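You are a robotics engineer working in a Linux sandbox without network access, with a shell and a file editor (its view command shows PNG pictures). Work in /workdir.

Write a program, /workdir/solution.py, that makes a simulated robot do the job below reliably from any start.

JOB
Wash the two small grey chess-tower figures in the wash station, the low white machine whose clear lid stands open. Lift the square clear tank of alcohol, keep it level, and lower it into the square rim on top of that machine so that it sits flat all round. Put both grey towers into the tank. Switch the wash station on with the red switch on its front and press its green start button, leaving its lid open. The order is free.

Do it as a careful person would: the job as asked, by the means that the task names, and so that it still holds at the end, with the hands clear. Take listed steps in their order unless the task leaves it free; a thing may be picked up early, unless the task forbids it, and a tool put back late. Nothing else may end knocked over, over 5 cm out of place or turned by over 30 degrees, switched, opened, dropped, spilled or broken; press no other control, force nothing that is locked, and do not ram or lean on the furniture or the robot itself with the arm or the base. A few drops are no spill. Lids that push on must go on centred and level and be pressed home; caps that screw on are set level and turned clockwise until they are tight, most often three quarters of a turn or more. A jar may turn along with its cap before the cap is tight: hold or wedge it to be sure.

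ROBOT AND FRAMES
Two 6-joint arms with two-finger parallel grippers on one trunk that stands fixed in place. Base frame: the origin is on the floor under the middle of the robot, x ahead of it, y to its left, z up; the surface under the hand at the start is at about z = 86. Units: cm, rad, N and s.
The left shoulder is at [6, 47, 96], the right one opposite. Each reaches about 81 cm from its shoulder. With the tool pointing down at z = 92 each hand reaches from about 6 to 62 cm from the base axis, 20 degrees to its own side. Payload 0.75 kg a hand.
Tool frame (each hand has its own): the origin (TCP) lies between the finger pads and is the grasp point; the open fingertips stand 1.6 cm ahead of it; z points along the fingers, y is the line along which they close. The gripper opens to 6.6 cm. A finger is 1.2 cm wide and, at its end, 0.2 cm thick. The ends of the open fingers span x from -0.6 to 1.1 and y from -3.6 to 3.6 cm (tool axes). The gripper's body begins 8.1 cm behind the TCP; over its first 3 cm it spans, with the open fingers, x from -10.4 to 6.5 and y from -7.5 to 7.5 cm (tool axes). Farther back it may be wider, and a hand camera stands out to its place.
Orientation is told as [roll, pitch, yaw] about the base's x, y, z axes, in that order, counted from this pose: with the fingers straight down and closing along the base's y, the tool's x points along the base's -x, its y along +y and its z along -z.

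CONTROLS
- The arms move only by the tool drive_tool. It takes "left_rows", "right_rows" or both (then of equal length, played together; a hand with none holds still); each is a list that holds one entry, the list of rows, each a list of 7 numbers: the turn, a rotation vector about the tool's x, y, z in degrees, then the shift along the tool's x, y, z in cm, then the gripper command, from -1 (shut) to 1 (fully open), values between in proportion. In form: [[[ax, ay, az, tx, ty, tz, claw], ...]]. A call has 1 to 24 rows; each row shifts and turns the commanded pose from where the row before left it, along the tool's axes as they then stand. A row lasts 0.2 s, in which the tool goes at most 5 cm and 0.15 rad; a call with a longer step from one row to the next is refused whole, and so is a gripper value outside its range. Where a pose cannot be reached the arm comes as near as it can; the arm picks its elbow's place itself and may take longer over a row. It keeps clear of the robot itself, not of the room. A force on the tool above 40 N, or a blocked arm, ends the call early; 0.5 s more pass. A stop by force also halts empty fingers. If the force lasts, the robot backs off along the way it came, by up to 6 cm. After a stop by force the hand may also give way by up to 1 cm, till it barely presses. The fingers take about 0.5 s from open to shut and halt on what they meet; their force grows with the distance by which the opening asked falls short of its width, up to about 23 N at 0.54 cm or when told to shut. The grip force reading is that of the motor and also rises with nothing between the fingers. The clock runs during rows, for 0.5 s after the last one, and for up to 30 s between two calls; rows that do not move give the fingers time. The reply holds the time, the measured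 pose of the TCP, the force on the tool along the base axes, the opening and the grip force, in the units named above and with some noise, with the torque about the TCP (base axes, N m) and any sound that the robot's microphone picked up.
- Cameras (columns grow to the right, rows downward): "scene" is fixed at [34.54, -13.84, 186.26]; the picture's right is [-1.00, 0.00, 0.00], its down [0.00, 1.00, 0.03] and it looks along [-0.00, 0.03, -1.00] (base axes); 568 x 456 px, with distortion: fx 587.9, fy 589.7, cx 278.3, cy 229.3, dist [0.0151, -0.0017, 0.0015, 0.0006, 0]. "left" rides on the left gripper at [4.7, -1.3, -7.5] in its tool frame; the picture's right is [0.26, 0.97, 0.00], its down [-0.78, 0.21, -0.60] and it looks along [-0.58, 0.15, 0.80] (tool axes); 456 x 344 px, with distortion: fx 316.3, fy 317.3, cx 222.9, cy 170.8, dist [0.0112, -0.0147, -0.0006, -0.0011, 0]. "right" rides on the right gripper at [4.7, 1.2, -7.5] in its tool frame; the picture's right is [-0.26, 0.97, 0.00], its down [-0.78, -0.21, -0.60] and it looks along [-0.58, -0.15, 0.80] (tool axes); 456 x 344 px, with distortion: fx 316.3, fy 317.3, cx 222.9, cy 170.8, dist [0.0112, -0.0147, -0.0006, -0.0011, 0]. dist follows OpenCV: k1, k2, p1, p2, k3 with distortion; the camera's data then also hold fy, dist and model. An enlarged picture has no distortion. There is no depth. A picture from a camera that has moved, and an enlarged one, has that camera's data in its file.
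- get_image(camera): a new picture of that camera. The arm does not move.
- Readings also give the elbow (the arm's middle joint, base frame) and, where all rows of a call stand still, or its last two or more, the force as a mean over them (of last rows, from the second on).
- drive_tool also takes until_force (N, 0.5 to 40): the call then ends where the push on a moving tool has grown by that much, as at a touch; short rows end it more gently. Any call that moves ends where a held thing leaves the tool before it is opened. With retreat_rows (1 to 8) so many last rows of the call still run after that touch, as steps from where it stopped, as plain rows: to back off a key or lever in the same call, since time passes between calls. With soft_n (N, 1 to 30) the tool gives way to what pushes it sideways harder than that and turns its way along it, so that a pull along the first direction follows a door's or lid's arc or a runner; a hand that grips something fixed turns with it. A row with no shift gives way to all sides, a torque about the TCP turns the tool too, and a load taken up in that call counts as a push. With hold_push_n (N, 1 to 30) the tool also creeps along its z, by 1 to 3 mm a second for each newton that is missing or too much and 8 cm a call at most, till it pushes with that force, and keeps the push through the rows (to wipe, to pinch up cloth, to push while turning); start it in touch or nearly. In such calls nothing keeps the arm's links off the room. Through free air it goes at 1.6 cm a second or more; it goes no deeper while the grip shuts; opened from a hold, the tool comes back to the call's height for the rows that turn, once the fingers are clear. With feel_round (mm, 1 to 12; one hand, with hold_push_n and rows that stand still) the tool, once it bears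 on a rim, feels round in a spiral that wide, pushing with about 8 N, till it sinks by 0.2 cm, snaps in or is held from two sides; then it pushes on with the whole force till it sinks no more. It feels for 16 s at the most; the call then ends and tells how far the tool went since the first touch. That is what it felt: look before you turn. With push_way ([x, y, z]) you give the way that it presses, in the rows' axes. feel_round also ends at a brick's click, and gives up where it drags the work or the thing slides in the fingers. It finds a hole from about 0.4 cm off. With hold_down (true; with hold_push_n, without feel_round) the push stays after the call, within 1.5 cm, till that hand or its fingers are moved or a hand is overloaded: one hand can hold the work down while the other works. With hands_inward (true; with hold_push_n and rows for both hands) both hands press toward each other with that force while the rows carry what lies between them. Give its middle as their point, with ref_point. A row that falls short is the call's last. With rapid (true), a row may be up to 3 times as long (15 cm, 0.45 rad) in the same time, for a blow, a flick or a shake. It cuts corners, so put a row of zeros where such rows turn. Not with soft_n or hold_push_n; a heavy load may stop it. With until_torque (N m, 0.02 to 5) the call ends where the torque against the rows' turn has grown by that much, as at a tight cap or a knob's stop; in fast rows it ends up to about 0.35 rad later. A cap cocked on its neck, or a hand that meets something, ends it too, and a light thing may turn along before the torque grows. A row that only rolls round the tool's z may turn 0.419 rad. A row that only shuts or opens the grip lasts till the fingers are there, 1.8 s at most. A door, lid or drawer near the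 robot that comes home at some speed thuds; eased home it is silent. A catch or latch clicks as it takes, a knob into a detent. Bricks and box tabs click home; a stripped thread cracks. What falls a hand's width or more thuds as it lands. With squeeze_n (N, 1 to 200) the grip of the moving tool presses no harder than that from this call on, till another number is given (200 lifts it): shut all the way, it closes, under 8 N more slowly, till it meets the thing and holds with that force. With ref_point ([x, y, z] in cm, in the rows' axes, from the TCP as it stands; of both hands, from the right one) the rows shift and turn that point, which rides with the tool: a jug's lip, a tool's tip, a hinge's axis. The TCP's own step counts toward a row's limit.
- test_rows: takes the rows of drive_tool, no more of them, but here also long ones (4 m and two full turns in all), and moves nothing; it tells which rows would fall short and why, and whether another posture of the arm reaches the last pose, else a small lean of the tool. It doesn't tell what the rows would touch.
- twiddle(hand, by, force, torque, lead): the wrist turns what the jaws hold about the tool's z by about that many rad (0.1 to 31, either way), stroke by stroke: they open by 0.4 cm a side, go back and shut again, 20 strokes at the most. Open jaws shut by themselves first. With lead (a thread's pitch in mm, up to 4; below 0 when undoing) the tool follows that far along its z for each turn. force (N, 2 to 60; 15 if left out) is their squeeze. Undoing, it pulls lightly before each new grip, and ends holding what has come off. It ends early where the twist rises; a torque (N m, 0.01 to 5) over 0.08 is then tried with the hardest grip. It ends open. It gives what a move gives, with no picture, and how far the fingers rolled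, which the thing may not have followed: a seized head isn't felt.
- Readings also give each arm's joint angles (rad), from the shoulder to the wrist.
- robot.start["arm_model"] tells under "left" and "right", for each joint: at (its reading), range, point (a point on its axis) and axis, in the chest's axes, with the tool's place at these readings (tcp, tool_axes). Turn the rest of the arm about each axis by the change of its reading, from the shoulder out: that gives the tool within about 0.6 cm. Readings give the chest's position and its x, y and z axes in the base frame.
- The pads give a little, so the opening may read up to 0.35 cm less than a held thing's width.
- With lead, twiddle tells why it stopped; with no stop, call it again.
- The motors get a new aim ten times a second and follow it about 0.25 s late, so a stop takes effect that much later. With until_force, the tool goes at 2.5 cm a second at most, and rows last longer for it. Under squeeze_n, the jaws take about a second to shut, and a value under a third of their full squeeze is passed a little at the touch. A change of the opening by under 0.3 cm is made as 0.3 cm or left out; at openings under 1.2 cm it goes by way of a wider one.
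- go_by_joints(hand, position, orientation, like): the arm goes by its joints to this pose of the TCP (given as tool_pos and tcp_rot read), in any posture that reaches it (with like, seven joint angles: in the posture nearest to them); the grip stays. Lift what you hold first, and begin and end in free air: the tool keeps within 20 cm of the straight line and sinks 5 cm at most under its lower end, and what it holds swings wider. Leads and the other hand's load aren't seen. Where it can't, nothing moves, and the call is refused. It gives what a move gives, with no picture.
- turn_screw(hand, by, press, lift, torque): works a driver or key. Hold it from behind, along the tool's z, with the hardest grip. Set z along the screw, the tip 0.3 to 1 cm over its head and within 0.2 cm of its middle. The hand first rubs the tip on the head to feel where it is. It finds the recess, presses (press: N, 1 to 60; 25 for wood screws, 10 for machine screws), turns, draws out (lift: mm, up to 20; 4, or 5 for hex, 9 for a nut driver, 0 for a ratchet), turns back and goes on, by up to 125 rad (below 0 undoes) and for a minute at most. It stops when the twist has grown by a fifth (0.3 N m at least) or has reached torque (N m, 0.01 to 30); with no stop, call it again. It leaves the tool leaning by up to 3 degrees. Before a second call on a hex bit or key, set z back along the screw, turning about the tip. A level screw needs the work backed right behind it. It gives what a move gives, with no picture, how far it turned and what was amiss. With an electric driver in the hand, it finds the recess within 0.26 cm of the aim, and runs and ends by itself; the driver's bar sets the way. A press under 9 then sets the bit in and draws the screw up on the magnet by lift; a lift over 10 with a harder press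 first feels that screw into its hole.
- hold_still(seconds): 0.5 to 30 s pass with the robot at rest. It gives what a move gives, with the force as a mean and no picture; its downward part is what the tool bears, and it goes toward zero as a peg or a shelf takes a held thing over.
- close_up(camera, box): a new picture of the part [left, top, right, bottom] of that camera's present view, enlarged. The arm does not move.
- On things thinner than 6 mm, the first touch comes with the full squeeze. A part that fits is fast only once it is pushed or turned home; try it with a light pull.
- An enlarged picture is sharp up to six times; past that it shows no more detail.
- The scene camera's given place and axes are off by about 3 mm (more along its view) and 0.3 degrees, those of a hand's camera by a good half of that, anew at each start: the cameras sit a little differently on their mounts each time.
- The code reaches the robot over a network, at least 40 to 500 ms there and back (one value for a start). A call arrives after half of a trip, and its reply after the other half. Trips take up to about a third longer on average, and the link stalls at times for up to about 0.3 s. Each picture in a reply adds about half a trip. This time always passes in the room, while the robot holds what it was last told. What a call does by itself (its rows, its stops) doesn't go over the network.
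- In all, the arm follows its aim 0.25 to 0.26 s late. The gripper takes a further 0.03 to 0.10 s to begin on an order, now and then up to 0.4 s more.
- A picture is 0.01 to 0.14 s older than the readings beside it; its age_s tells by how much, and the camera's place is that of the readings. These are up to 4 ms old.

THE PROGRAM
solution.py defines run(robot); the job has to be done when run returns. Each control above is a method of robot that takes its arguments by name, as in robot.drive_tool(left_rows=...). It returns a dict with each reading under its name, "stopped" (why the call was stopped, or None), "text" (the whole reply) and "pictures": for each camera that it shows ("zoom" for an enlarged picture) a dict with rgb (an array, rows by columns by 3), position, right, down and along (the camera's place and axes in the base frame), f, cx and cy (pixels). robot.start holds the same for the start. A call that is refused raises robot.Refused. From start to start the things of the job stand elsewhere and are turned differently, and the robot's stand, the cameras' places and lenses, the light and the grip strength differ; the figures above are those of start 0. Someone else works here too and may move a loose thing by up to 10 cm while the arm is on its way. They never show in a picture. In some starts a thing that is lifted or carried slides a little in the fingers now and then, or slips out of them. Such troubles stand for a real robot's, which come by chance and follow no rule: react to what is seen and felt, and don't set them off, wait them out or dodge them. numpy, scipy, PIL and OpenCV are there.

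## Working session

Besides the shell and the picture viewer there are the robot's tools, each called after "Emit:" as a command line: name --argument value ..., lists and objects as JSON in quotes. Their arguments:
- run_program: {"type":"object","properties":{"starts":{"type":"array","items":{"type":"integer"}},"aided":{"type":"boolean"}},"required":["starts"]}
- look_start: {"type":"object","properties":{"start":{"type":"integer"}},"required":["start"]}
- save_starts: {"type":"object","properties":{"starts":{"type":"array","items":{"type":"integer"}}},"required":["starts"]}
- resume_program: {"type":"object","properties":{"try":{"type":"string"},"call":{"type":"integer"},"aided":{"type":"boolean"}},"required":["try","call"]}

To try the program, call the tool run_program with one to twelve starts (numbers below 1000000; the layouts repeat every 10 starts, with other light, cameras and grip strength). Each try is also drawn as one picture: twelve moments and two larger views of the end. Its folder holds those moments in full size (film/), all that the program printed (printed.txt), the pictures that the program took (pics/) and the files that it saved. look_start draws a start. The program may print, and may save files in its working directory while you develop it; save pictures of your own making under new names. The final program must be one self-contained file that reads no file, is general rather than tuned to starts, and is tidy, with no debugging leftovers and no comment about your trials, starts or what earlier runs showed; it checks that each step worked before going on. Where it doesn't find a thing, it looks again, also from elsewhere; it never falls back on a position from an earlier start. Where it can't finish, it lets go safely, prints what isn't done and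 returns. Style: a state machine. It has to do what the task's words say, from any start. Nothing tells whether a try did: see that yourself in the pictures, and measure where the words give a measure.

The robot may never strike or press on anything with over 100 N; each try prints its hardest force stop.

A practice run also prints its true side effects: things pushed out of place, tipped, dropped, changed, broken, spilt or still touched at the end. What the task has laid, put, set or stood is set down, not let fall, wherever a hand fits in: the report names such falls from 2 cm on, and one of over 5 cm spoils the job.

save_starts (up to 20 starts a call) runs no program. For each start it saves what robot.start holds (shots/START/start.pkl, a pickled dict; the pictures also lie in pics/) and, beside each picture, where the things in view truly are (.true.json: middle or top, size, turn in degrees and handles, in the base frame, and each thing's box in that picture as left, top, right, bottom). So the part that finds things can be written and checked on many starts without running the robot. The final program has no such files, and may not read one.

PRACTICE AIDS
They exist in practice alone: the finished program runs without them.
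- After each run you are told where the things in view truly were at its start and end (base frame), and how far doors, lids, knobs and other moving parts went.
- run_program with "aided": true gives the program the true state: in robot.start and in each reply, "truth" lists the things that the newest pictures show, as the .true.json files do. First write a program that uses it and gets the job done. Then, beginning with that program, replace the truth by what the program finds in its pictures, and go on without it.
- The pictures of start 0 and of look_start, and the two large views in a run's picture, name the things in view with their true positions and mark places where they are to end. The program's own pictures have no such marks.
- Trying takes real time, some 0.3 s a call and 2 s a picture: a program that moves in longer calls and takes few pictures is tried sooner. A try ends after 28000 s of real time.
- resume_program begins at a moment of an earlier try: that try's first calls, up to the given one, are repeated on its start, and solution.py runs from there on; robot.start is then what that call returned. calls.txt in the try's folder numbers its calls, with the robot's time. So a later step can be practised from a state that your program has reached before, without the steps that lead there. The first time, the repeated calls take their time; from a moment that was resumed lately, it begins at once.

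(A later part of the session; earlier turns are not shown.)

View /workdir/dev/scenes0.png

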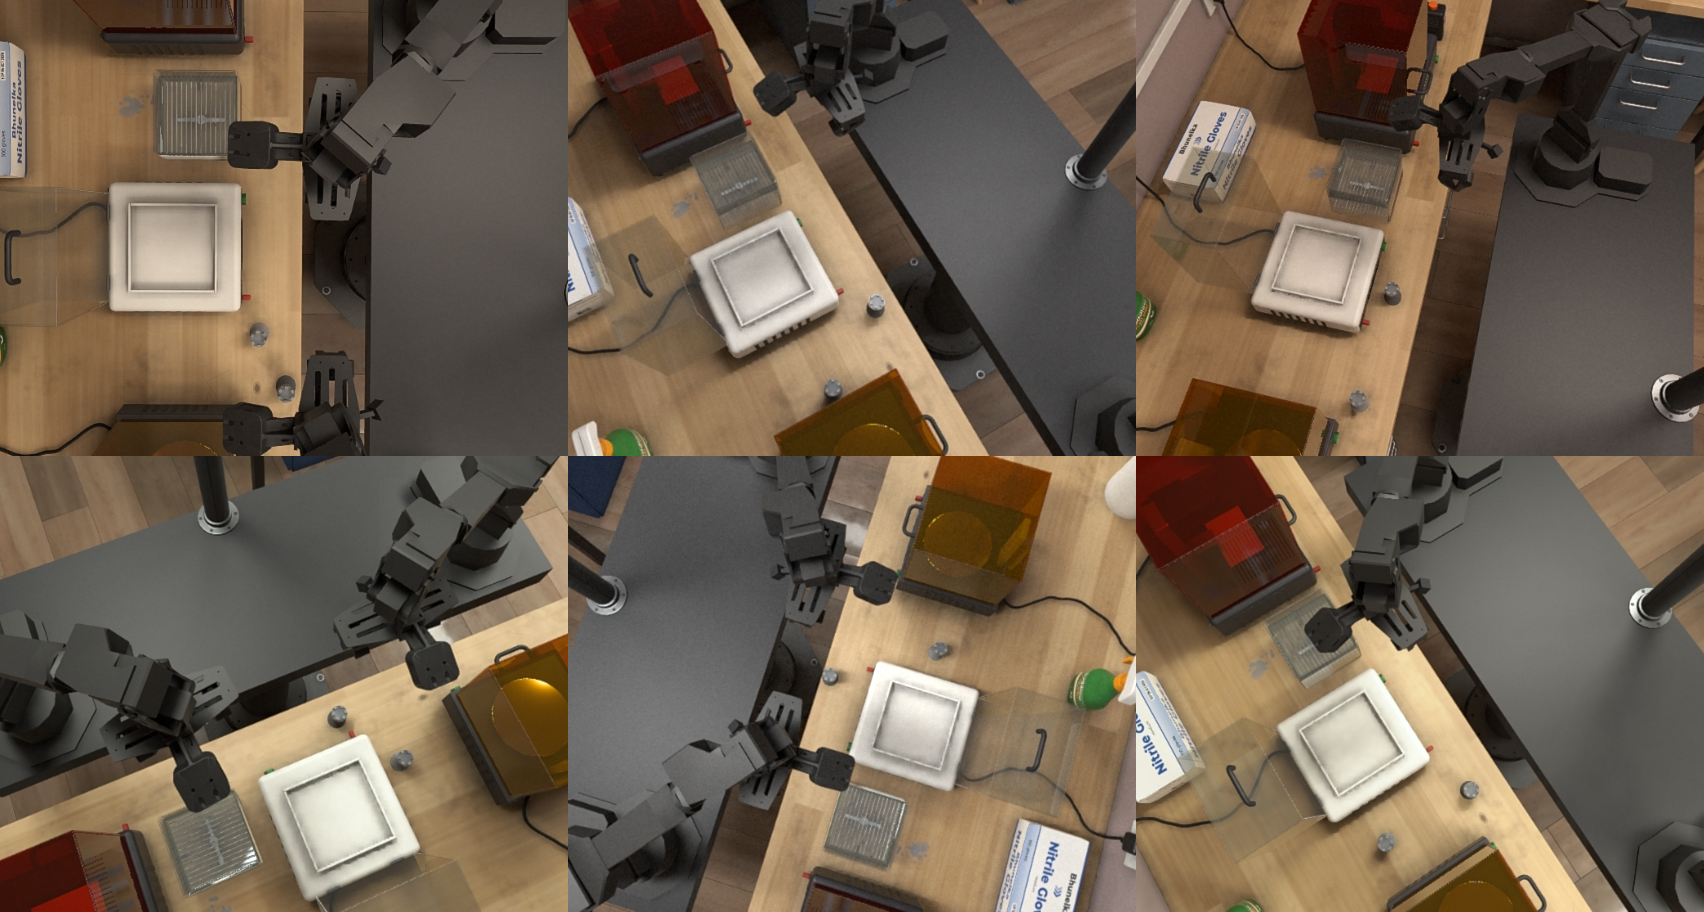

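View /workdir/dev/scenes1.png

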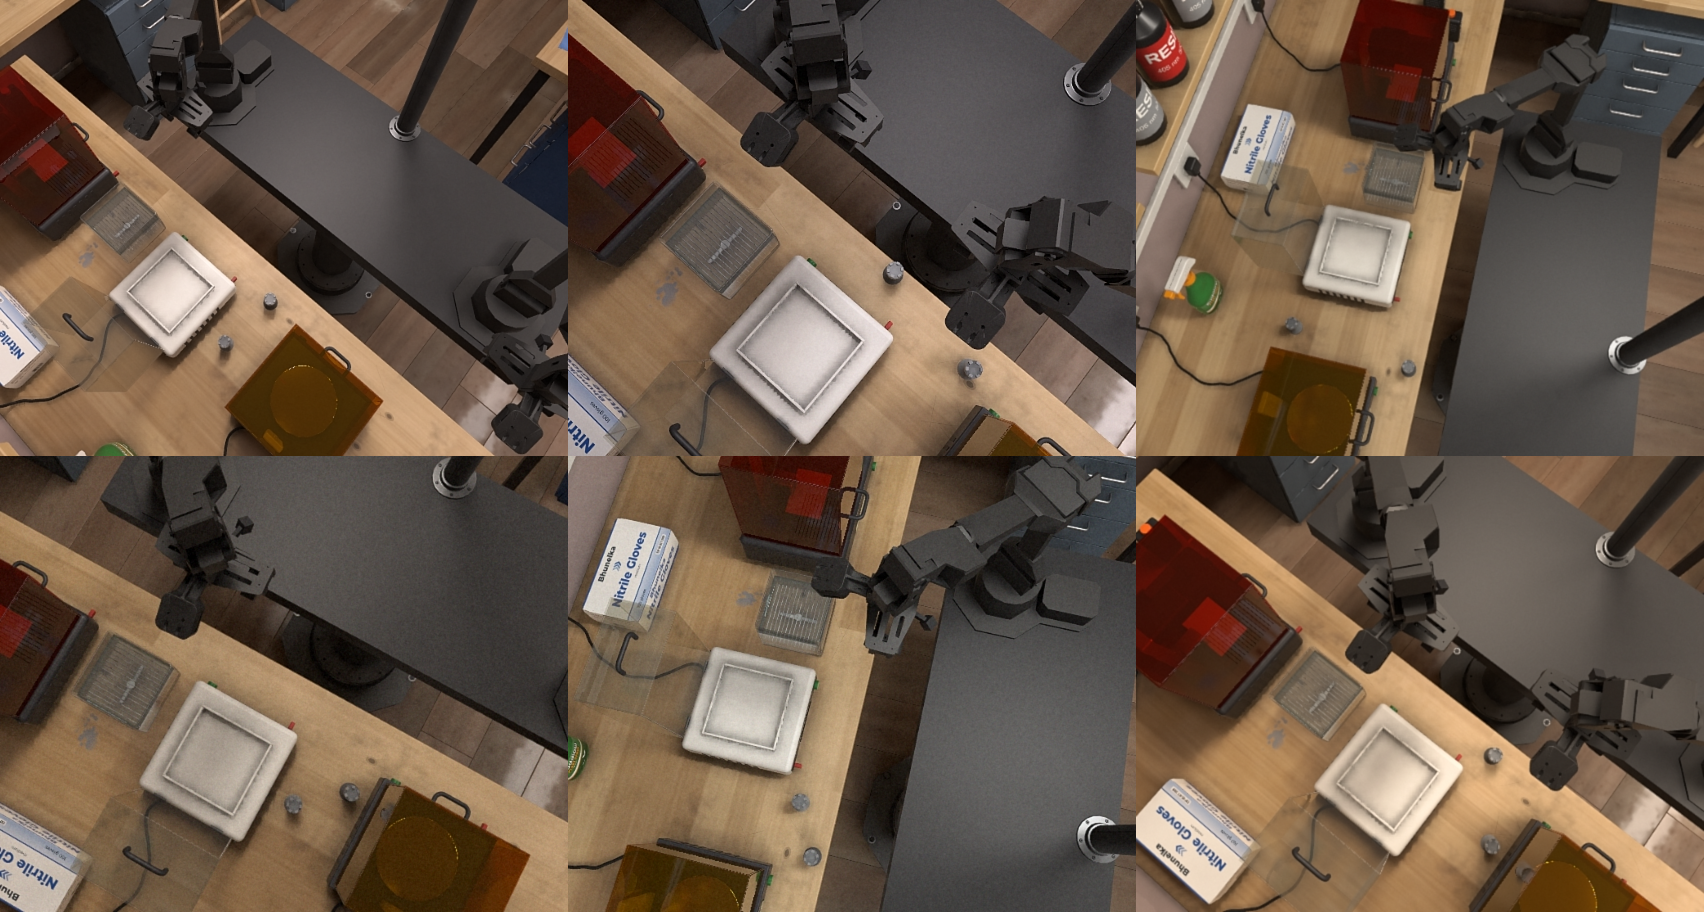

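View /workdir/dev/scenes2.png

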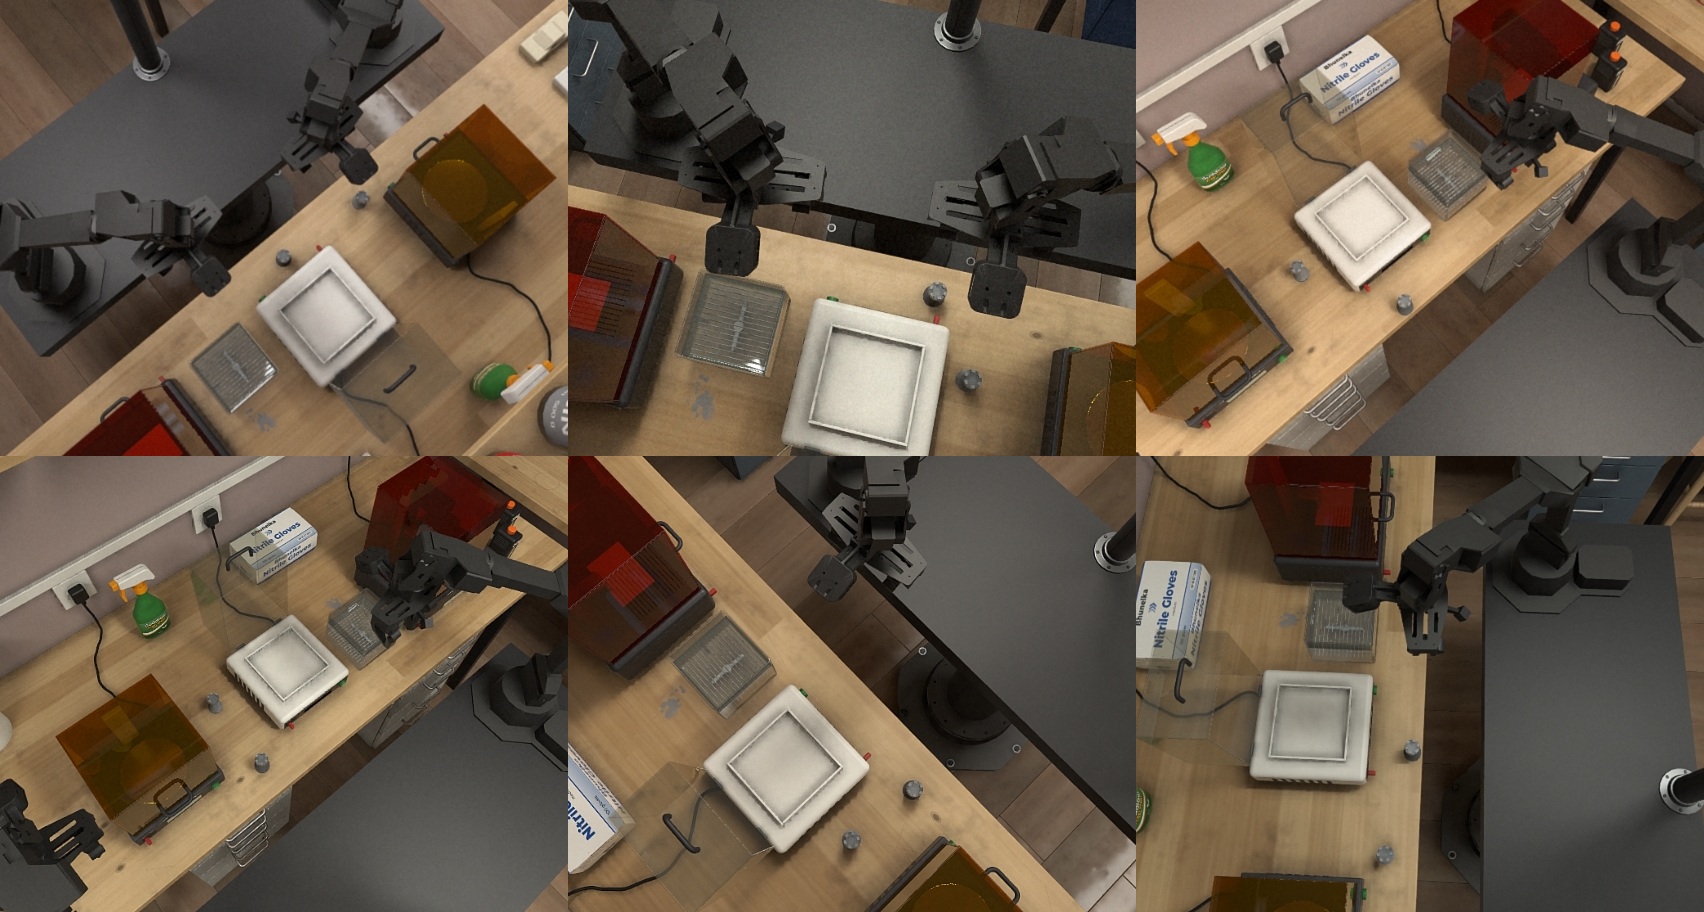

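```bash
cd /workdir && cat > solution.py <<'EOF'
import numpy as np, pickle
def run(robot):
    def proj(p, X):
        d=np.array(X)-p['position']; z=d@p['along']
        return p['cx']+p['f']*(d@p['right'])/z, p['cy']+p['f']*(d@p['down'])/z
    T={t['name']:t for t in robot.start['truth']}
    print(robot.start['truth'])
    for cam in ['scene','right','left']:
        p=robot.start['pictures'][cam]
        for n,r in [('wash tank',11),('wash station',15),('washed tower figure',5),('wash station power switch',5)]:
            c=np.array(T[n]['centre']); 
            if (c-p['position'])@p['along']<1: continue
            u,v=proj(p,c); s=p['f']*r/((c-p['position'])@p['along'])
            h,w=p['rgb'].shape[:2]
            if not(0<u<w and 0<v<h): continue
            box=[int(max(0,u-s)),int(max(0,v-s)),int(min(w,u+s)),int(min(h,v+s))]
            r=robot.close_up(camera=cam,box=box)
            z=r['pictures']['zoom']
            print(cam,n,box,r['text'],{k:(v if k!='rgb' else v.shape) for k,v in z.items()})
EOF
```

```text
(no output)
```

Emit:
run_program --starts '[0]' --aided true

```text
start 0: the program ran to its end; ended at 6 s after 10 calls; force stops 0; side effects: none; picture: runs/002_start0/film.png
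truly, at the start (base frame, cm): wash tank middle [47.0, -29.0, 91.0], turned 180.0 degrees; wash station tank seat top [51.0, -8.0, 92.0], turned -90.0 degrees; sticky tower figure middle [32.7, 16.0, 88.6], turned 27.0 degrees; washed tower figure middle [37.3, 6.9, 88.6], turned -24.0 degrees; wash station power switch middle [39.4, 0.4, 89.1], slid to 0.0 (shut 0.0, open 1.4); wash station start button middle [39.8, -15.9, 89.1], slid to -0.0 (shut 0.0, open 0.3); uv chamber start button middle [39.1, 21.6, 89.1], slid to -0.0 (shut 0.0, open 0.3); uv chamber lid middle [49.9, 30.0, 101.7], turned to -0.0 degrees (shut 0.0, open 92.0); resin printer power switch middle [39.1, -42.1, 89.1], slid to 0.0 (shut 0.0, open 1.4); wash station middle [51.0, -8.0, 89.6], turned -90.0 degrees; resin printer lid middle [50.9, -50.5, 108.3], turned to -0.0 degrees (shut 0.0, open 92.0); uv chamber middle [50.0, 30.0, 96.0], turned -90.0 degrees; uv chamber power switch middle [38.7, 38.9, 89.1], slid to 0.0 (shut 0.0, open 1.4); wash station lid middle [68.8, -8.0, 102.9], turned to 92.0 degrees (shut 0.0, open 92.0)
truly, at the end (base frame, cm): wash tank middle [47.0, -29.0, 91.0], turned 180.0 degrees; wash station tank seat top [51.0, -8.0, 92.0], turned -90.0 degrees; sticky tower figure middle [32.7, 16.0, 88.6], turned 27.0 degrees; washed tower figure middle [37.3, 6.9, 88.6], turned -24.0 degrees; wash station power switch middle [39.4, 0.4, 89.1], slid to 0.0 (shut 0.0, open 1.4); wash station start button middle [39.8, -15.9, 89.1], slid to -0.0 (shut 0.0, open 0.3); uv chamber start button middle [39.1, 21.6, 89.1], slid to -0.0 (shut 0.0, open 0.3); uv chamber lid middle [49.9, 30.0, 101.7], turned to -0.0 degrees (shut 0.0, open 92.0); resin printer power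 switch middle [39.1, -42.1, 89.1], slid to 0.0 (shut 0.0, open 1.4); wash station middle [51.0, -8.0, 89.6], turned -90.0 degrees; resin printer lid middle [50.9, -50.5, 108.3], turned to -0.0 degrees (shut 0.0, open 92.0); uv chamber middle [50.0, 30.0, 96.0], turned -90.0 degrees; uv chamber power switch middle [38.7, 38.9, 89.1], slid to 0.0 (shut 0.0, open 1.4); wash station lid middle [68.8, -8.0, 102.9], turned to 92.0 degrees (shut 0.0, open 92.0)
truly, parts that move: wash station power switch slides from 0 (shut) to 14 (open) mm: 0 at the start, 0 to 0 on the way, 0 at the end; wash station start button slides from 0 (shut) to 3 (open) mm: -0 at the start, -0 to -0 on the way, -0 at the end; uv chamber start button slides from 0 (shut) to 3 (open) mm: -0 at the start, -0 to -0 on the way, -0 at the end; uv chamber lid turns from 0 (shut) to 92 (open) degrees: -0 at the start, -0 to -0 on the way, -0 at the end; resin printer power switch slides from 0 (shut) to 14 (open) mm: 0 at the start, 0 to 0 on the way, 0 at the end; resin printer lid turns from 0 (shut) to 92 (open) degrees: -0 at the start, -0 to -0 on the way, -0 at the end; uv chamber power switch slides from 0 (shut) to 14 (open) mm: 0 at the start, 0 to 0 on the way, 0 at the end; wash station lid turns from 0 (shut) to 92 (open) degrees: 92 at the start, 92 to 92 on the way, 92 at the end
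9.6, 'cx': 425.2, 'cy': -582.2, 'age_s': 0.095, 'rgb': (453, 568, 3)}
scene wash station power switch [217, 266, 278, 326] 7.60 times; it has an f, cx and cy of its own {'position': array([ 34.54, -13.84, 186.26]), 'right': array([-1.0e+00,  4.0e-04,  1.9e-03]), 'down': array([5.000e-04, 9.995e-01, 3.130e-02]), 'along': array([-0.0019,  0.0313, -0.9995]), 'f': 4465.2, 'cx': 517.9, 'cy': -278.0, 'age_s': 0.073, 'rgb': (453, 568, 3)}
right wash tank [115, 96, 289, 270] 2.00 times; it has an f, cx and cy of its own {'position': array([ 23.55, -19.93, 122.36]), 'right': array([ 0.2561,  0.9666, -0.0102]), 'down': array([ 0.7821, -0.201 ,  0.5898]), 'along': array([ 0.5681, -0.159 , -0.8075]), 'f': 632.9, 'cx': 269.5, 'cy': 148.9, 'age_s': 0.07, 'rgb': (347, 456, 3)}
right wash station [252, 50, 456, 286] 1.47 times; it has an f, cx and cy of its own {'position': array([ 23.55, -19.93, 122.37]), 'right': array([ 0.2561,  0.9666, -0.0101]), 'down': array([ 0.7821, -0.201 ,  0.5898]), 'along': array([ 0.5682, -0.1589, -0.8075]), 'f': 466.0, 'cx': 109.3, 'cy': 177.2, 'age_s': 0.092, 'rgb': (347, 456, 3)}
right wash station power switch [406, 12, 456, 108] 3.62 times; it has an f, cx and cy of its own {'position': array([ 23.55, -19.93, 122.37]), 'right': array([ 0.2561,  0.9666, -0.01  ]), 'down': array([ 0.782 , -0.201 ,  0.5899]), 'along': array([ 0.5682, -0.1588, -0.8074]), 'f': 1143.5, 'cx': -394.7, 'cy': 572.6, 'age_s': 0.094, 'rgb': (347, 456, 3)}
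left wash station [0, 48, 166, 287] 1.46 times; it has an f, cx and cy of its own {'position': array([ 23.  ,   6.99, 122.14]), 'right': array([-0.2553,  0.9668,  0.0167]), 'down': array([0.7811, 0.1961, 0.5929]), 'along': array([ 0.5698,  0.1643, -0.8052]), 'f': 461.2, 'cx': 342.9, 'cy': 178.0, 'age_s': 0.063, 'rgb': (347, 456, 3)}
left washed tower figure [139, 46, 230, 137] 3.83 times; it has an f, cx and cy of its own {'position': array([ 23.  ,   6.99, 122.14]), 'right': array([-0.2553,  0.9668,  0.0167]), 'down': array([0.7811, 0.1961, 0.5928]), 'along': array([ 0.5698,  0.1644, -0.8052]), 'f': 1211.5, 'cx': 374.7, 'cy': 475.6, 'age_s': 0.085, 'rgb': (347, 456, 3)}
left wash station power switch [77, 52, 168, 142] 3.87 times; it has an f, cx and cy of its own {'position': array([ 23.01,   6.99, 122.14]), 'right': array([-0.2554,  0.9667,  0.0168]), 'down': array([0.7811, 0.1961, 0.5928]), 'along': array([ 0.5698,  0.1644, -0.8052]), 'f': 1224.9, 'cx': 615.3, 'cy': 457.4, 'age_s': 0.094, 'rgb': (347, 456, 3)}
```

```bash
cd /workdir && ls -R runs/002_start0 | head -60; cat runs/002_start0/calls.txt; cat > dev/mont.py <<'EOF'
import sys,cv2,numpy as np
def mont(files,out,cols=3,w=None):
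    ims=[cv2.imread(f) if isinstance(f,str) else f for f in files]
    if w: ims=[cv2.resize(i,(w,int(i.shape[0]*w/i.shape[1])),interpolation=cv2.INTER_AREA if w<i.shape[1] else cv2.INTER_CUBIC) for i in ims]
    H=max(i.shape[0] for i in ims);W=max(i.shape[1] for i in ims)
    rows=(len(ims)+cols-1)//cols
    m=np.zeros((rows*H,cols*W,3),np.uint8)
    for k,i in enumerate(ims):
        i=i.copy()
        if isinstance(files[k],str): cv2.putText(i,files[k].split('/')[-1][:-4],(3,14),0,0.45,(0,255,255),1)
        m[k//cols*H:k//cols*H+i.shape[0],k%cols*W:k%cols*W+i.shape[1]]=i
    cv2.imwrite(out,m)
if __name__=='__main__':
    mont(sys.argv[3:],'/workdir/dev/m.png',int(sys.argv[1]),int(sys.argv[2]) or None)
EOF
python3 dev/mont.py 3 0 $(ls runs/002_start0/pics/*zoom*.png | head -9)
```

```text
runs/002_start0:
calls.txt
film
film.png
pics
printed.txt
solution.py

runs/002_start0/film:
00_0s.png
01_0s.png
02_0s.png
03_5s.png
04_5s.png
05_5s.png
06_5s.png
07_5s.png
08_5s.png
09_6s.png
10_6s.png
11_6s.png

runs/002_start0/pics:
000_left.json
000_left.png
000_right.json
000_right.png
000_scene.json
000_scene.png
001_zoom.json
001_zoom.png
002_zoom.json
002_zoom.png
003_zoom.json
003_zoom.png
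004_zoom.json
004_zoom.png
005_zoom.json
005_zoom.png
006_zoom.json
006_zoom.png
007_zoom.json
007_zoom.png
008_zoom.json
008_zoom.png
009_zoom.json
009_zoom.png
011_zoom.json
011_zoom.png
1 0.2 s close_up
2 0.8 s close_up
3 1.4 s close_up
4 2.0 s close_up
5 2.6 s close_up
6 3.2 s close_up
7 3.8 s close_up
8 4.3 s close_up
9 5.0 s close_up
10 5.6 s close_up
```

View /workdir/dev/m.png

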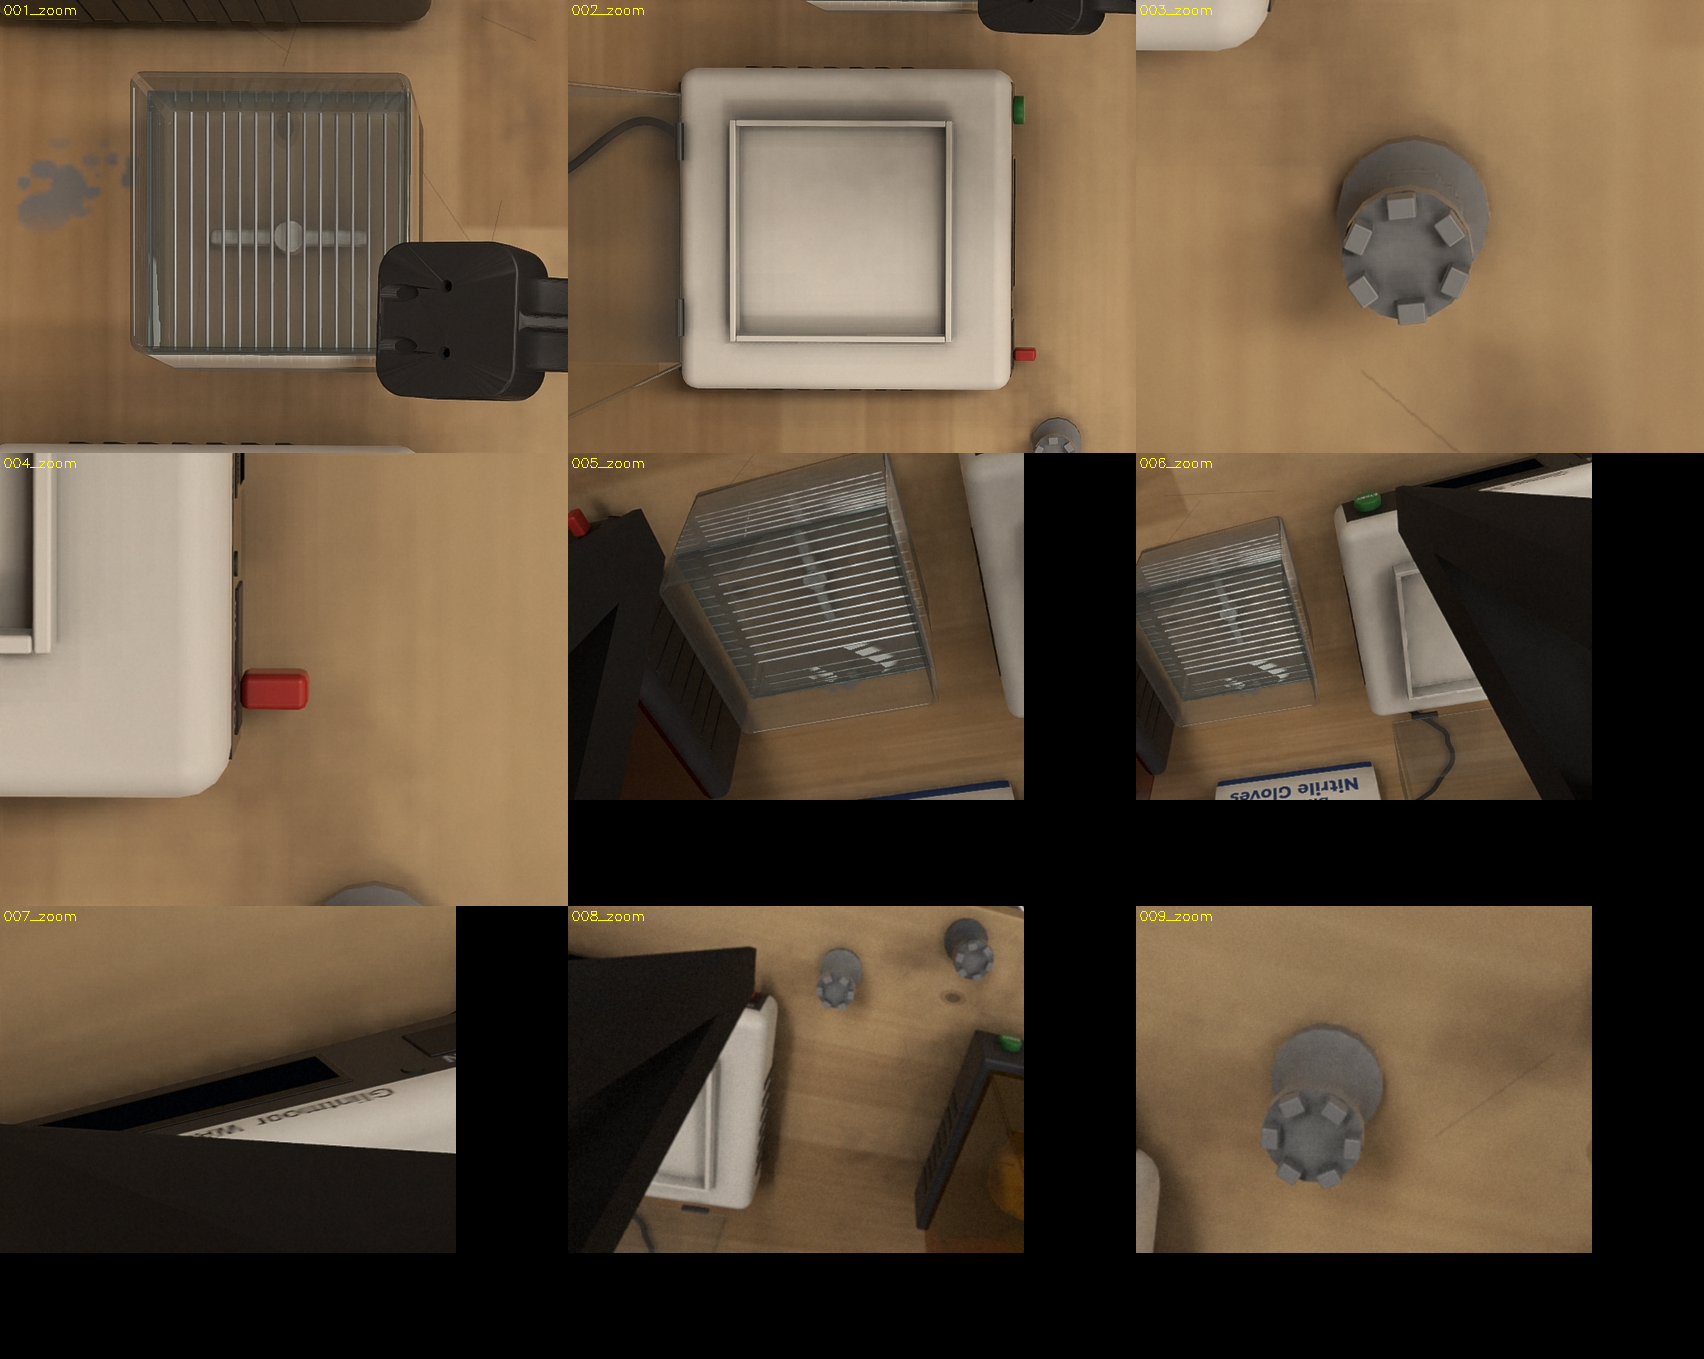

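View /workdir/runs/002_start0/film.png

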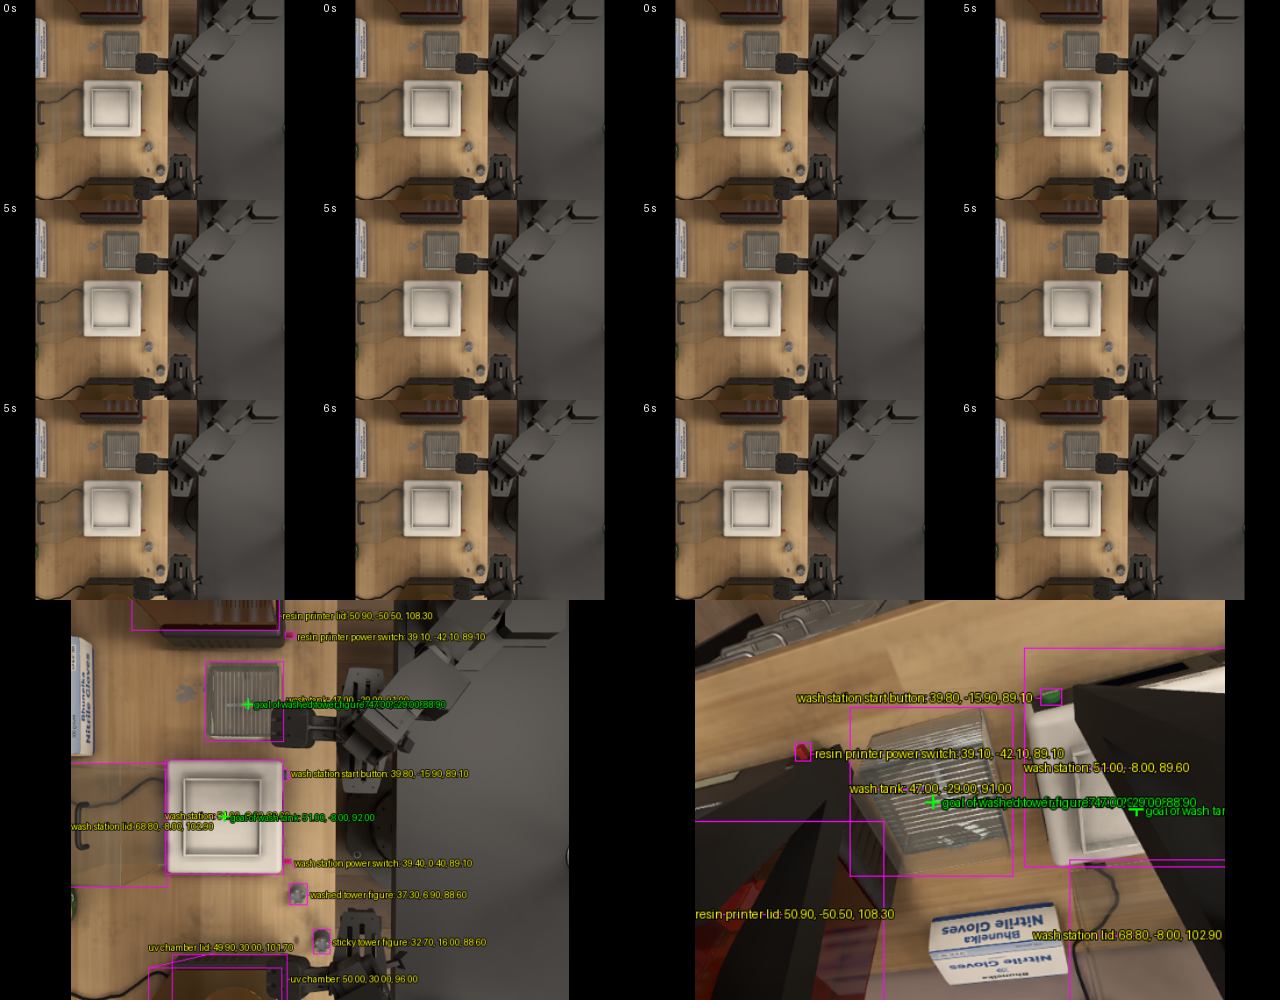

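```bash
cd /workdir
python3 -c "
import json,cv2,numpy as np
def top(f,z,c,r,s=40):
    p=json.load(open(f+'.json')); im=cv2.imread(f+'.png')
    n=int(2*r*s)
    X,Y=np.meshgrid(c[0]+r-(np.arange(n)+.5)/s,c[1]-r+(np.arange(n)+.5)/s)
    P=np.stack([X,Y,np.full_like(X,z)],-1)-p['position']
    d=P@p['along'];u=p['cx']+p['f']*(P@p['right'])/d;v=p['cy']+p['f']*(P@p['down'])/d
    return cv2.remap(im,u.astype('f4'),v.astype('f4'),cv2.INTER_CUBIC)
a=top('runs/002_start0/pics/002_zoom',93.2,(51,-8),13,32)
b=top('runs/002_start0/pics/001_zoom',96,(47,-29),8.125,51.2)
cv2.imwrite('dev/m.png',np.hstack([a,b]))
g=a.mean(2)
for name,prof in [('x',g[380:450].mean(0)),('y',g[:,380:450].mean(1))]:
    d=np.gradient(prof)
    print(name,[(round((i+.5)/32-13,2),round(d[i],1)) for i in range(1,len(d)-1) if abs(d[i])>3 and abs(d[i])>=abs(d[i-1]) and abs(d[i])>abs(d[i+1])])
" | sed 's/np.float64//g'
```

```text
x [(-10.39, (-7.8)), (-10.3, (11.3)), (-10.14, (9.0)), (-10.02, (5.0)), (-7.64, (-4.4)), (-7.42, (-13.3)), (-7.17, (41.6)), (-6.92, (14.0)), (-6.8, (-23.2)), (-6.58, (-7.8)), (-6.45, (4.9)), (-6.3, (4.0)), (5.95, (-4.5)), (6.23, (-5.9)), (6.39, (-8.7)), (6.55, (37.7)), (6.7, (-3.5)), (6.8, (9.0)), (6.89, (-21.1)), (7.11, (3.5)), (7.23, (4.0)), (10.67, (-38.3)), (10.92, (34.5)), (11.02, (-3.4))]
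y [(-10.45, (-16.3)), (-10.33, (25.1)), (-10.23, (-4.8)), (-10.17, (3.6)), (-7.17, (-6.0)), (-7.05, (24.5)), (-6.8, (5.1)), (-6.7, (-20.9)), (-6.58, (5.2)), (-6.39, (3.8)), (5.3, (-3.6)), (6.64, (28.8)), (6.86, (3.5)), (7.02, (-28.2)), (7.11, (10.8)), (7.36, (3.0)), (9.86, (-4.1)), (9.92, (4.7)), (10.02, (-52.8)), (10.14, (11.5))]
```

View /workdir/dev/m.png

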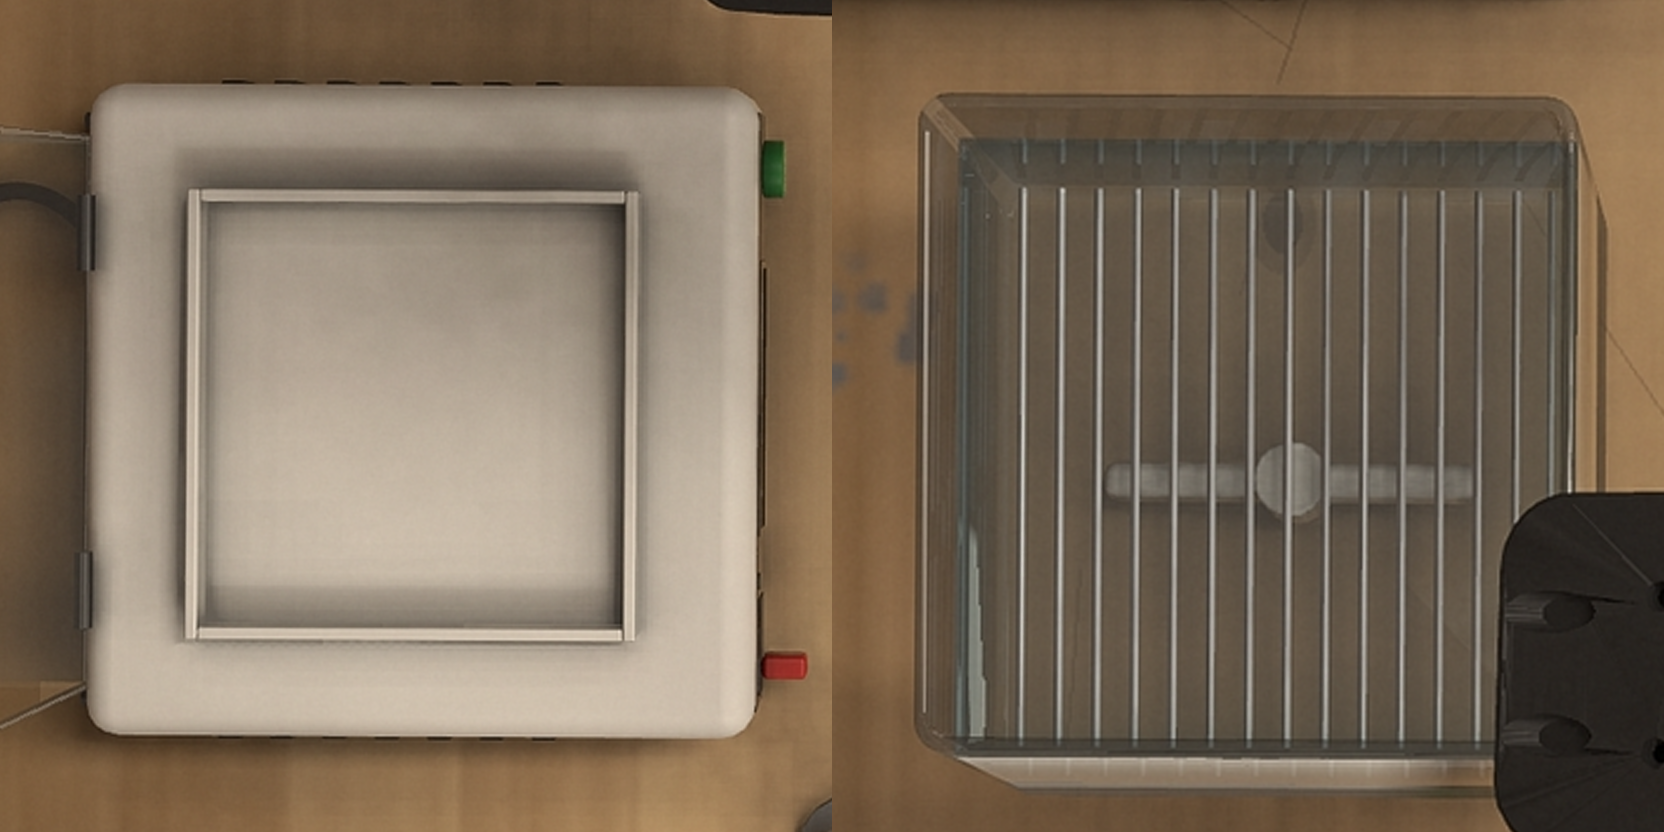

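```bash
cd /workdir && cat > dev/lib0.py <<'EOF'
import numpy as np, pickle, cv2
from scipy.spatial.transform import Rotation as Rot
np.set_printoptions(precision=2,suppress=True,linewidth=200)
R0=np.diag([-1.,1.,-1.])
def rpy2R(r): return Rot.from_euler('xyz',r).as_matrix()@R0
def R2rpy(R): return Rot.from_matrix(R@R0).as_euler('xyz')
def rot(axis,deg): return Rot.from_rotvec(np.radians(deg)*np.eye(3)['xyz'.index(axis)]).as_matrix()
def rv(R): return Rot.from_matrix(R).as_rotvec()
LOG=[]
class Arm:
    def __init__(s,robot,side):
        s.robot=robot;s.side=side;s.take(robot.start);s.cp,s.cR=s.p.copy(),s.R.copy();s.grip=1.
    def take(s,r):
        s.r=r;s.p=np.array(r[s.side+'_tool_pos']);s.R=rpy2R(r[s.side+'_tcp_rot'])
        s.F=np.array(r[s.side+'_contact_force']);s.T=np.array(r[s.side+'_ft_torque']);s.gap=r[s.side+'_finger_gap']
    def show(s,tag=''):
        print(tag,'t',s.r['t'],'cmd',s.cp,'err',s.p-s.cp,'rerr',np.degrees(rv(s.R@s.cR.T)),'F',s.F,'T',s.T,'gap',s.gap,s.r[s.side+'_grip_force'],s.r['stopped'],list(s.r.get('pictures',{})))
    def go(s,p=None,R=None,grip=None,step=3.,turn=6.,tail=0,tag='',**kw):
        p=s.cp if p is None else np.array(p,float);R=s.cR if R is None else R
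        if grip is not None:s.grip=grip
        w=rv(s.cR.T@R)
        n=max(1,int(np.ceil(max(np.linalg.norm(p-s.cp)/step,np.degrees(np.linalg.norm(w))/turn))))
        d=(p-s.cp)/n;rows=[];Rk=s.cR
        for k in range(n):
            rows.append([*np.degrees(w/n),*(Rk.T@d),s.grip]);Rk=Rk@Rot.from_rotvec(w/n).as_matrix()
        rows+=[[0,0,0,0,0,0,s.grip]]*tail
        for i in range(0,len(rows),24):
            r=s.robot.drive_tool(**{s.side+'_rows':[[[float(v) for v in q] for q in rows[i:i+24]]]},**kw)
            s.take(r)
            if r['stopped']:break
        s.cp,s.cR=p,R
        s.show(tag)
        return r
    def pic(s,tag='',cam=None,box=None):
        r=s.robot.get_image(camera=cam or s.side) if box is None else s.robot.close_up(camera=cam or s.side,box=box)
        LOG.append(dict(tag=tag,side=s.side,last={k:v for k,v in s.r.items() if k!='pictures'},r=r,cp=s.cp,cR=s.cR))
        return r
def dump(): pickle.dump(LOG,open('log.pkl','wb'))
EOF
cat > dev/e1.py <<'EOF'
def run(robot):
    a=Arm(robot,'right')
    T={t['name']:t for t in robot.start['truth']}
    c=np.array(T['wash station']['centre'])
    r=a.go(tag='zero');print(r['text'],r.keys())
    a.go(tag='zero');a.go(tag='zero',tail=3)
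    r=a.pic('start');print(r['text'],r.keys())
    a.go(a.cp+[0,0,2],tag='up2');a.go(a.cp+[0,0,-2],tag='down2')
    for k in range(4):a.go(a.cp+[0.2,0,0],tag='x.2')
    for k in range(4):a.go(a.cp+[-0.2,0,0],tag='-x.2')
    a.go([c[0]-15,c[1],112],R0,tag='over');a.pic('a')
    a.go(grip=-1,tail=3);a.pic('shut')
    a.go([c[0]-12,c[1]-3,103],R0,tag='low',grip=1);a.pic('b')
    a.go([c[0]-12,c[1]-3,106],rot('y',-30)@R0,tag='pitch');a.pic('c')
    a.go([c[0]-16,c[1]-3,98],rot('y',-45)@R0,tag='pitch');a.pic('d')
    a.go([c[0]-12,c[1]-3,110],R0,tag='up')
    Rg=rot('x',15)@rot('z',90)@R0
    a.go([c[0]-6.5,c[1]-10,108],Rg,tag='grasp-like');a.pic('e');a.pic('e','scene')
    a.go([c[0]-6.5,c[1],102],Rg,tag='grasp-like');a.pic('f');a.pic('f','scene')
    a.go([c[0]-10.5,c[1]-10,108],Rg,tag='grasp-like')
    a.go([c[0]-10.5,c[1]-21,103],Rg,tag='grasp-like');a.pic('g');a.pic('g','scene')
    dump()
EOF
cat dev/lib0.py dev/e1.py > solution.py
```

```text
(no output)
```

Emit:
run_program --starts '[0]' --aided true

```text
start 0: the program ran to its end; ended at 43 s after 35 calls; force stops 0; side effects: none; picture: runs/003_start0/film.png
truly, at the start (base frame, cm): wash tank middle [47.0, -29.0, 91.0], turned 180.0 degrees; wash station tank seat top [51.0, -8.0, 92.0], turned -90.0 degrees; sticky tower figure middle [32.7, 16.0, 88.6], turned 27.0 degrees; washed tower figure middle [37.3, 6.9, 88.6], turned -24.0 degrees; wash station power switch middle [39.4, 0.4, 89.1], slid to 0.0 (shut 0.0, open 1.4); wash station start button middle [39.8, -15.9, 89.1], slid to -0.0 (shut 0.0, open 0.3); uv chamber start button middle [39.1, 21.6, 89.1], slid to -0.0 (shut 0.0, open 0.3); uv chamber lid middle [49.9, 30.0, 101.7], turned to -0.0 degrees (shut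 0.0, open 92.0); resin printer power switch middle [39.1, -42.1, 89.1], slid to 0.0 (shut 0.0, open 1.4); wash station middle [51.0, -8.0, 89.6], turned -90.0 degrees; resin printer lid middle [50.9, -50.5, 108.3], turned to -0.0 degrees (shut 0.0, open 92.0); uv chamber middle [50.0, 30.0, 96.0], turned -90.0 degrees; uv chamber power switch middle [38.7, 38.9, 89.1], slid to 0.0 (shut 0.0, open 1.4); wash station lid middle [68.8, -8.0, 102.9], turned to 92.0 degrees (shut 0.0, open 92.0)
truly, at the end (base frame, cm): wash tank middle [47.0, -29.0, 91.0], turned 180.0 degrees; wash station tank seat top [51.0, -8.0, 92.0], turned -90.0 degrees; sticky tower figure middle [32.7, 16.0, 88.6], turned 27.0 degrees; washed tower figure middle [37.3, 6.9, 88.6], turned -24.0 degrees; wash station power switch middle [39.4, 0.4, 89.1], slid to 0.0 (shut 0.0, open 1.4); wash station start button middle [39.8, -15.9, 89.1], slid to -0.0 (shut 0.0, open 0.3); resin printer lid middle [50.9, -50.5, 108.3], turned to -0.0 degrees (shut 0.0, open 92.0); wash station middle [51.0, -8.0, 89.6], turned -90.0 degrees; resin printer middle [51.0, -55.0, 101.0], turned -90.0 degrees; uv chamber start button middle [39.1, 21.6, 89.1], slid to -0.0 (shut 0.0, open 0.3); uv chamber lid middle [49.9, 30.0, 101.7], turned to -0.0 degrees (shut 0.0, open 92.0); wash station lid middle [68.8, -8.0, 102.9], turned to 92.0 degrees (shut 0.0, open 92.0); uv chamber middle [50.0, 30.0, 96.0], turned -90.0 degrees; uv chamber power switch middle [38.7, 38.9, 89.1], slid to 0.0 (shut 0.0, open 1.4); box of nitrile gloves middle [83.0, -30.0, 89.3], turned -90.0 degrees
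truly, parts that move: wash station power switch slides from 0 (shut) to 14 (open) mm: 0 at the start, 0 to 0 on the way, 0 at the end; wash station start button slides from 0 (shut) to 3 (open) mm: -0 at the start, -0 to -0 on the way, -0 at the end; uv chamber start button slides from 0 (shut) to 3 (open) mm: -0 at the start, -0 to -0 on the way, -0 at the end; uv chamber lid turns from 0 (shut) to 92 (open) degrees: -0 at the start, -0 to -0 on the way, -0 at the end; resin printer power switch slides from 0 (shut) to 14 (open) mm: 0 at the start, 0 to 0 on the way, 0 at the end; resin printer lid turns from 0 (shut) to 92 (open) degrees: -0 at the start, -0 to -0 on the way, -0 at the end; uv chamber power switch slides from 0 (shut) to 14 (open) mm: 0 at the start, 0 to 0 on the way, 0 at the end; wash station lid turns from 0 (shut) to 92 (open) degrees: 92 at the start, 92 to 92 on the way, 92 at the end
 [ 28.67 -21.26 114.71] err [-0.04  0.12 -0.29] rerr [-0.63  0.46  0.01] F [1.1 1.5 0.2] T [-0.02  0.07 -0.04] gap 6.61 0.1 None []
x.2 t 9.7 cmd [ 28.87 -21.26 114.71] err [-0.14  0.01 -0.29] rerr [-0.52  0.46  0.01] F [-2.8 -1.9 -4.4] T [-0.02 -0.01 -0.06] gap 6.61 0.0 None []
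x.2 t 10.8 cmd [ 29.07 -21.26 114.71] err [-0.23 -0.07 -0.28] rerr [-0.52  0.46 -0.11] F [-2.3 -0.3 -2.7] T [-0.14  0.17 -0.05] gap 6.61 0.1 None []
-x.2 t 11.9 cmd [ 28.87 -21.26 114.71] err [-0.02 -0.07 -0.26] rerr [-0.52  0.46 -0.11] F [ 0.8 -0.8 -1. ] T [-0.16  0.12  0.01] gap 6.61 0.1 None []
-x.2 t 13.0 cmd [ 28.67 -21.26 114.71] err [ 0.11  0.   -0.24] rerr [-0.52  0.4   0.06] F [5.4 3.8 4.4] T [-0.19  0.15  0.03] gap 6.61 0.1 None []
-x.2 t 14.1 cmd [ 28.47 -21.26 114.71] err [ 0.22  0.06 -0.27] rerr [-0.52  0.46  0.06] F [10.   9.2 10. ] T [-0.22  0.18  0.06] gap 6.61 0.0 None []
-x.2 t 15.1 cmd [ 28.27 -21.26 114.71] err [ 0.25  0.13 -0.44] rerr [-0.69  0.57  0.12] F [10.4 11.5 10.6] T [-0.32  0.26  0.04] gap 6.61 0.1 None []
over t 17.2 cmd [ 36.  -8. 112.] err [-0.21 -0.61  0.13] rerr [-0.11 -0.11  0.4 ] F [-6.  -8.  -3.9] T [ 0.19 -0.24  0.03] gap 6.61 0.0 None []
 t 19.9 cmd [ 36.  -8. 112.] err [-0.19 -0.56  0.21] rerr [ 0.11 -0.23  0.  ] F [ 0.1 -1.2  2. ] T [-0.02  0.1   0.  ] gap 0.0 18.1 None []
low t 22.2 cmd [ 39. -11. 103.] err [-0.21 -0.54 -1.37] rerr [-1.32  0.97  0.13] F [16.4 19.1  5.7] T [-0.26  0.18 -0.04] gap 6.61 0.2 None []
pitch t 24.6 cmd [ 39. -11. 106.] err [-0.3  -0.43 -1.05] rerr [-0.95  1.29 -0.02] F [10.7 16.3  4.9] T [-0.22  0.25 -0.12] gap 6.61 0.1 None []
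pitch t 26.7 cmd [ 35. -11.  98.] err [-0.27 -0.58 -0.26] rerr [-0.65  0.71 -0.24] F [ 5.  13.2  0.5] T [-0.23  0.07 -0.27] gap 6.61 0.2 None []
up t 29.8 cmd [ 39. -11. 110.] err [-0.62 -0.64  0.18] rerr [ 0.   -0.52  0.  ] F [-15.6 -17.2 -13.9] T [ 0.12 -0.18 -0.07] gap 6.61 0.0 None []
grasp-like t 33.8 cmd [ 44.5 -18.  108. ] err [ 0.01 -0.45 -1.03] rerr [-0.5   1.28 -0.17] F [19.6 11.4  8.1] T [-0.28  0.28  0.02] gap 6.61 0.2 None []
grasp-like t 36.7 cmd [ 44.5  -8.  102. ] err [-0.72 -0.98  0.21] rerr [0.01 0.39 0.12] F [-15.8 -15.1  -6.5] T [-0.2   0.37  0.15] gap 6.61 0.3 None []
grasp-like t 39.7 cmd [ 40.5 -18.  108. ] err [ 0.08 -0.32 -0.58] rerr [-0.22  0.78 -0.07] F [14.8 11.4  5.9] T [ 0.14 -0.41 -0.15] gap 6.61 0.0 None []
grasp-like t 41.5 cmd [ 40.5 -29.  103. ] err [-0.06 -0.53 -0.48] rerr [-0.04  1.27  0.07] F [15.7  5.5  5.3] T [-0.19  0.34  0.08] gap 6.61 0.0 None []
```

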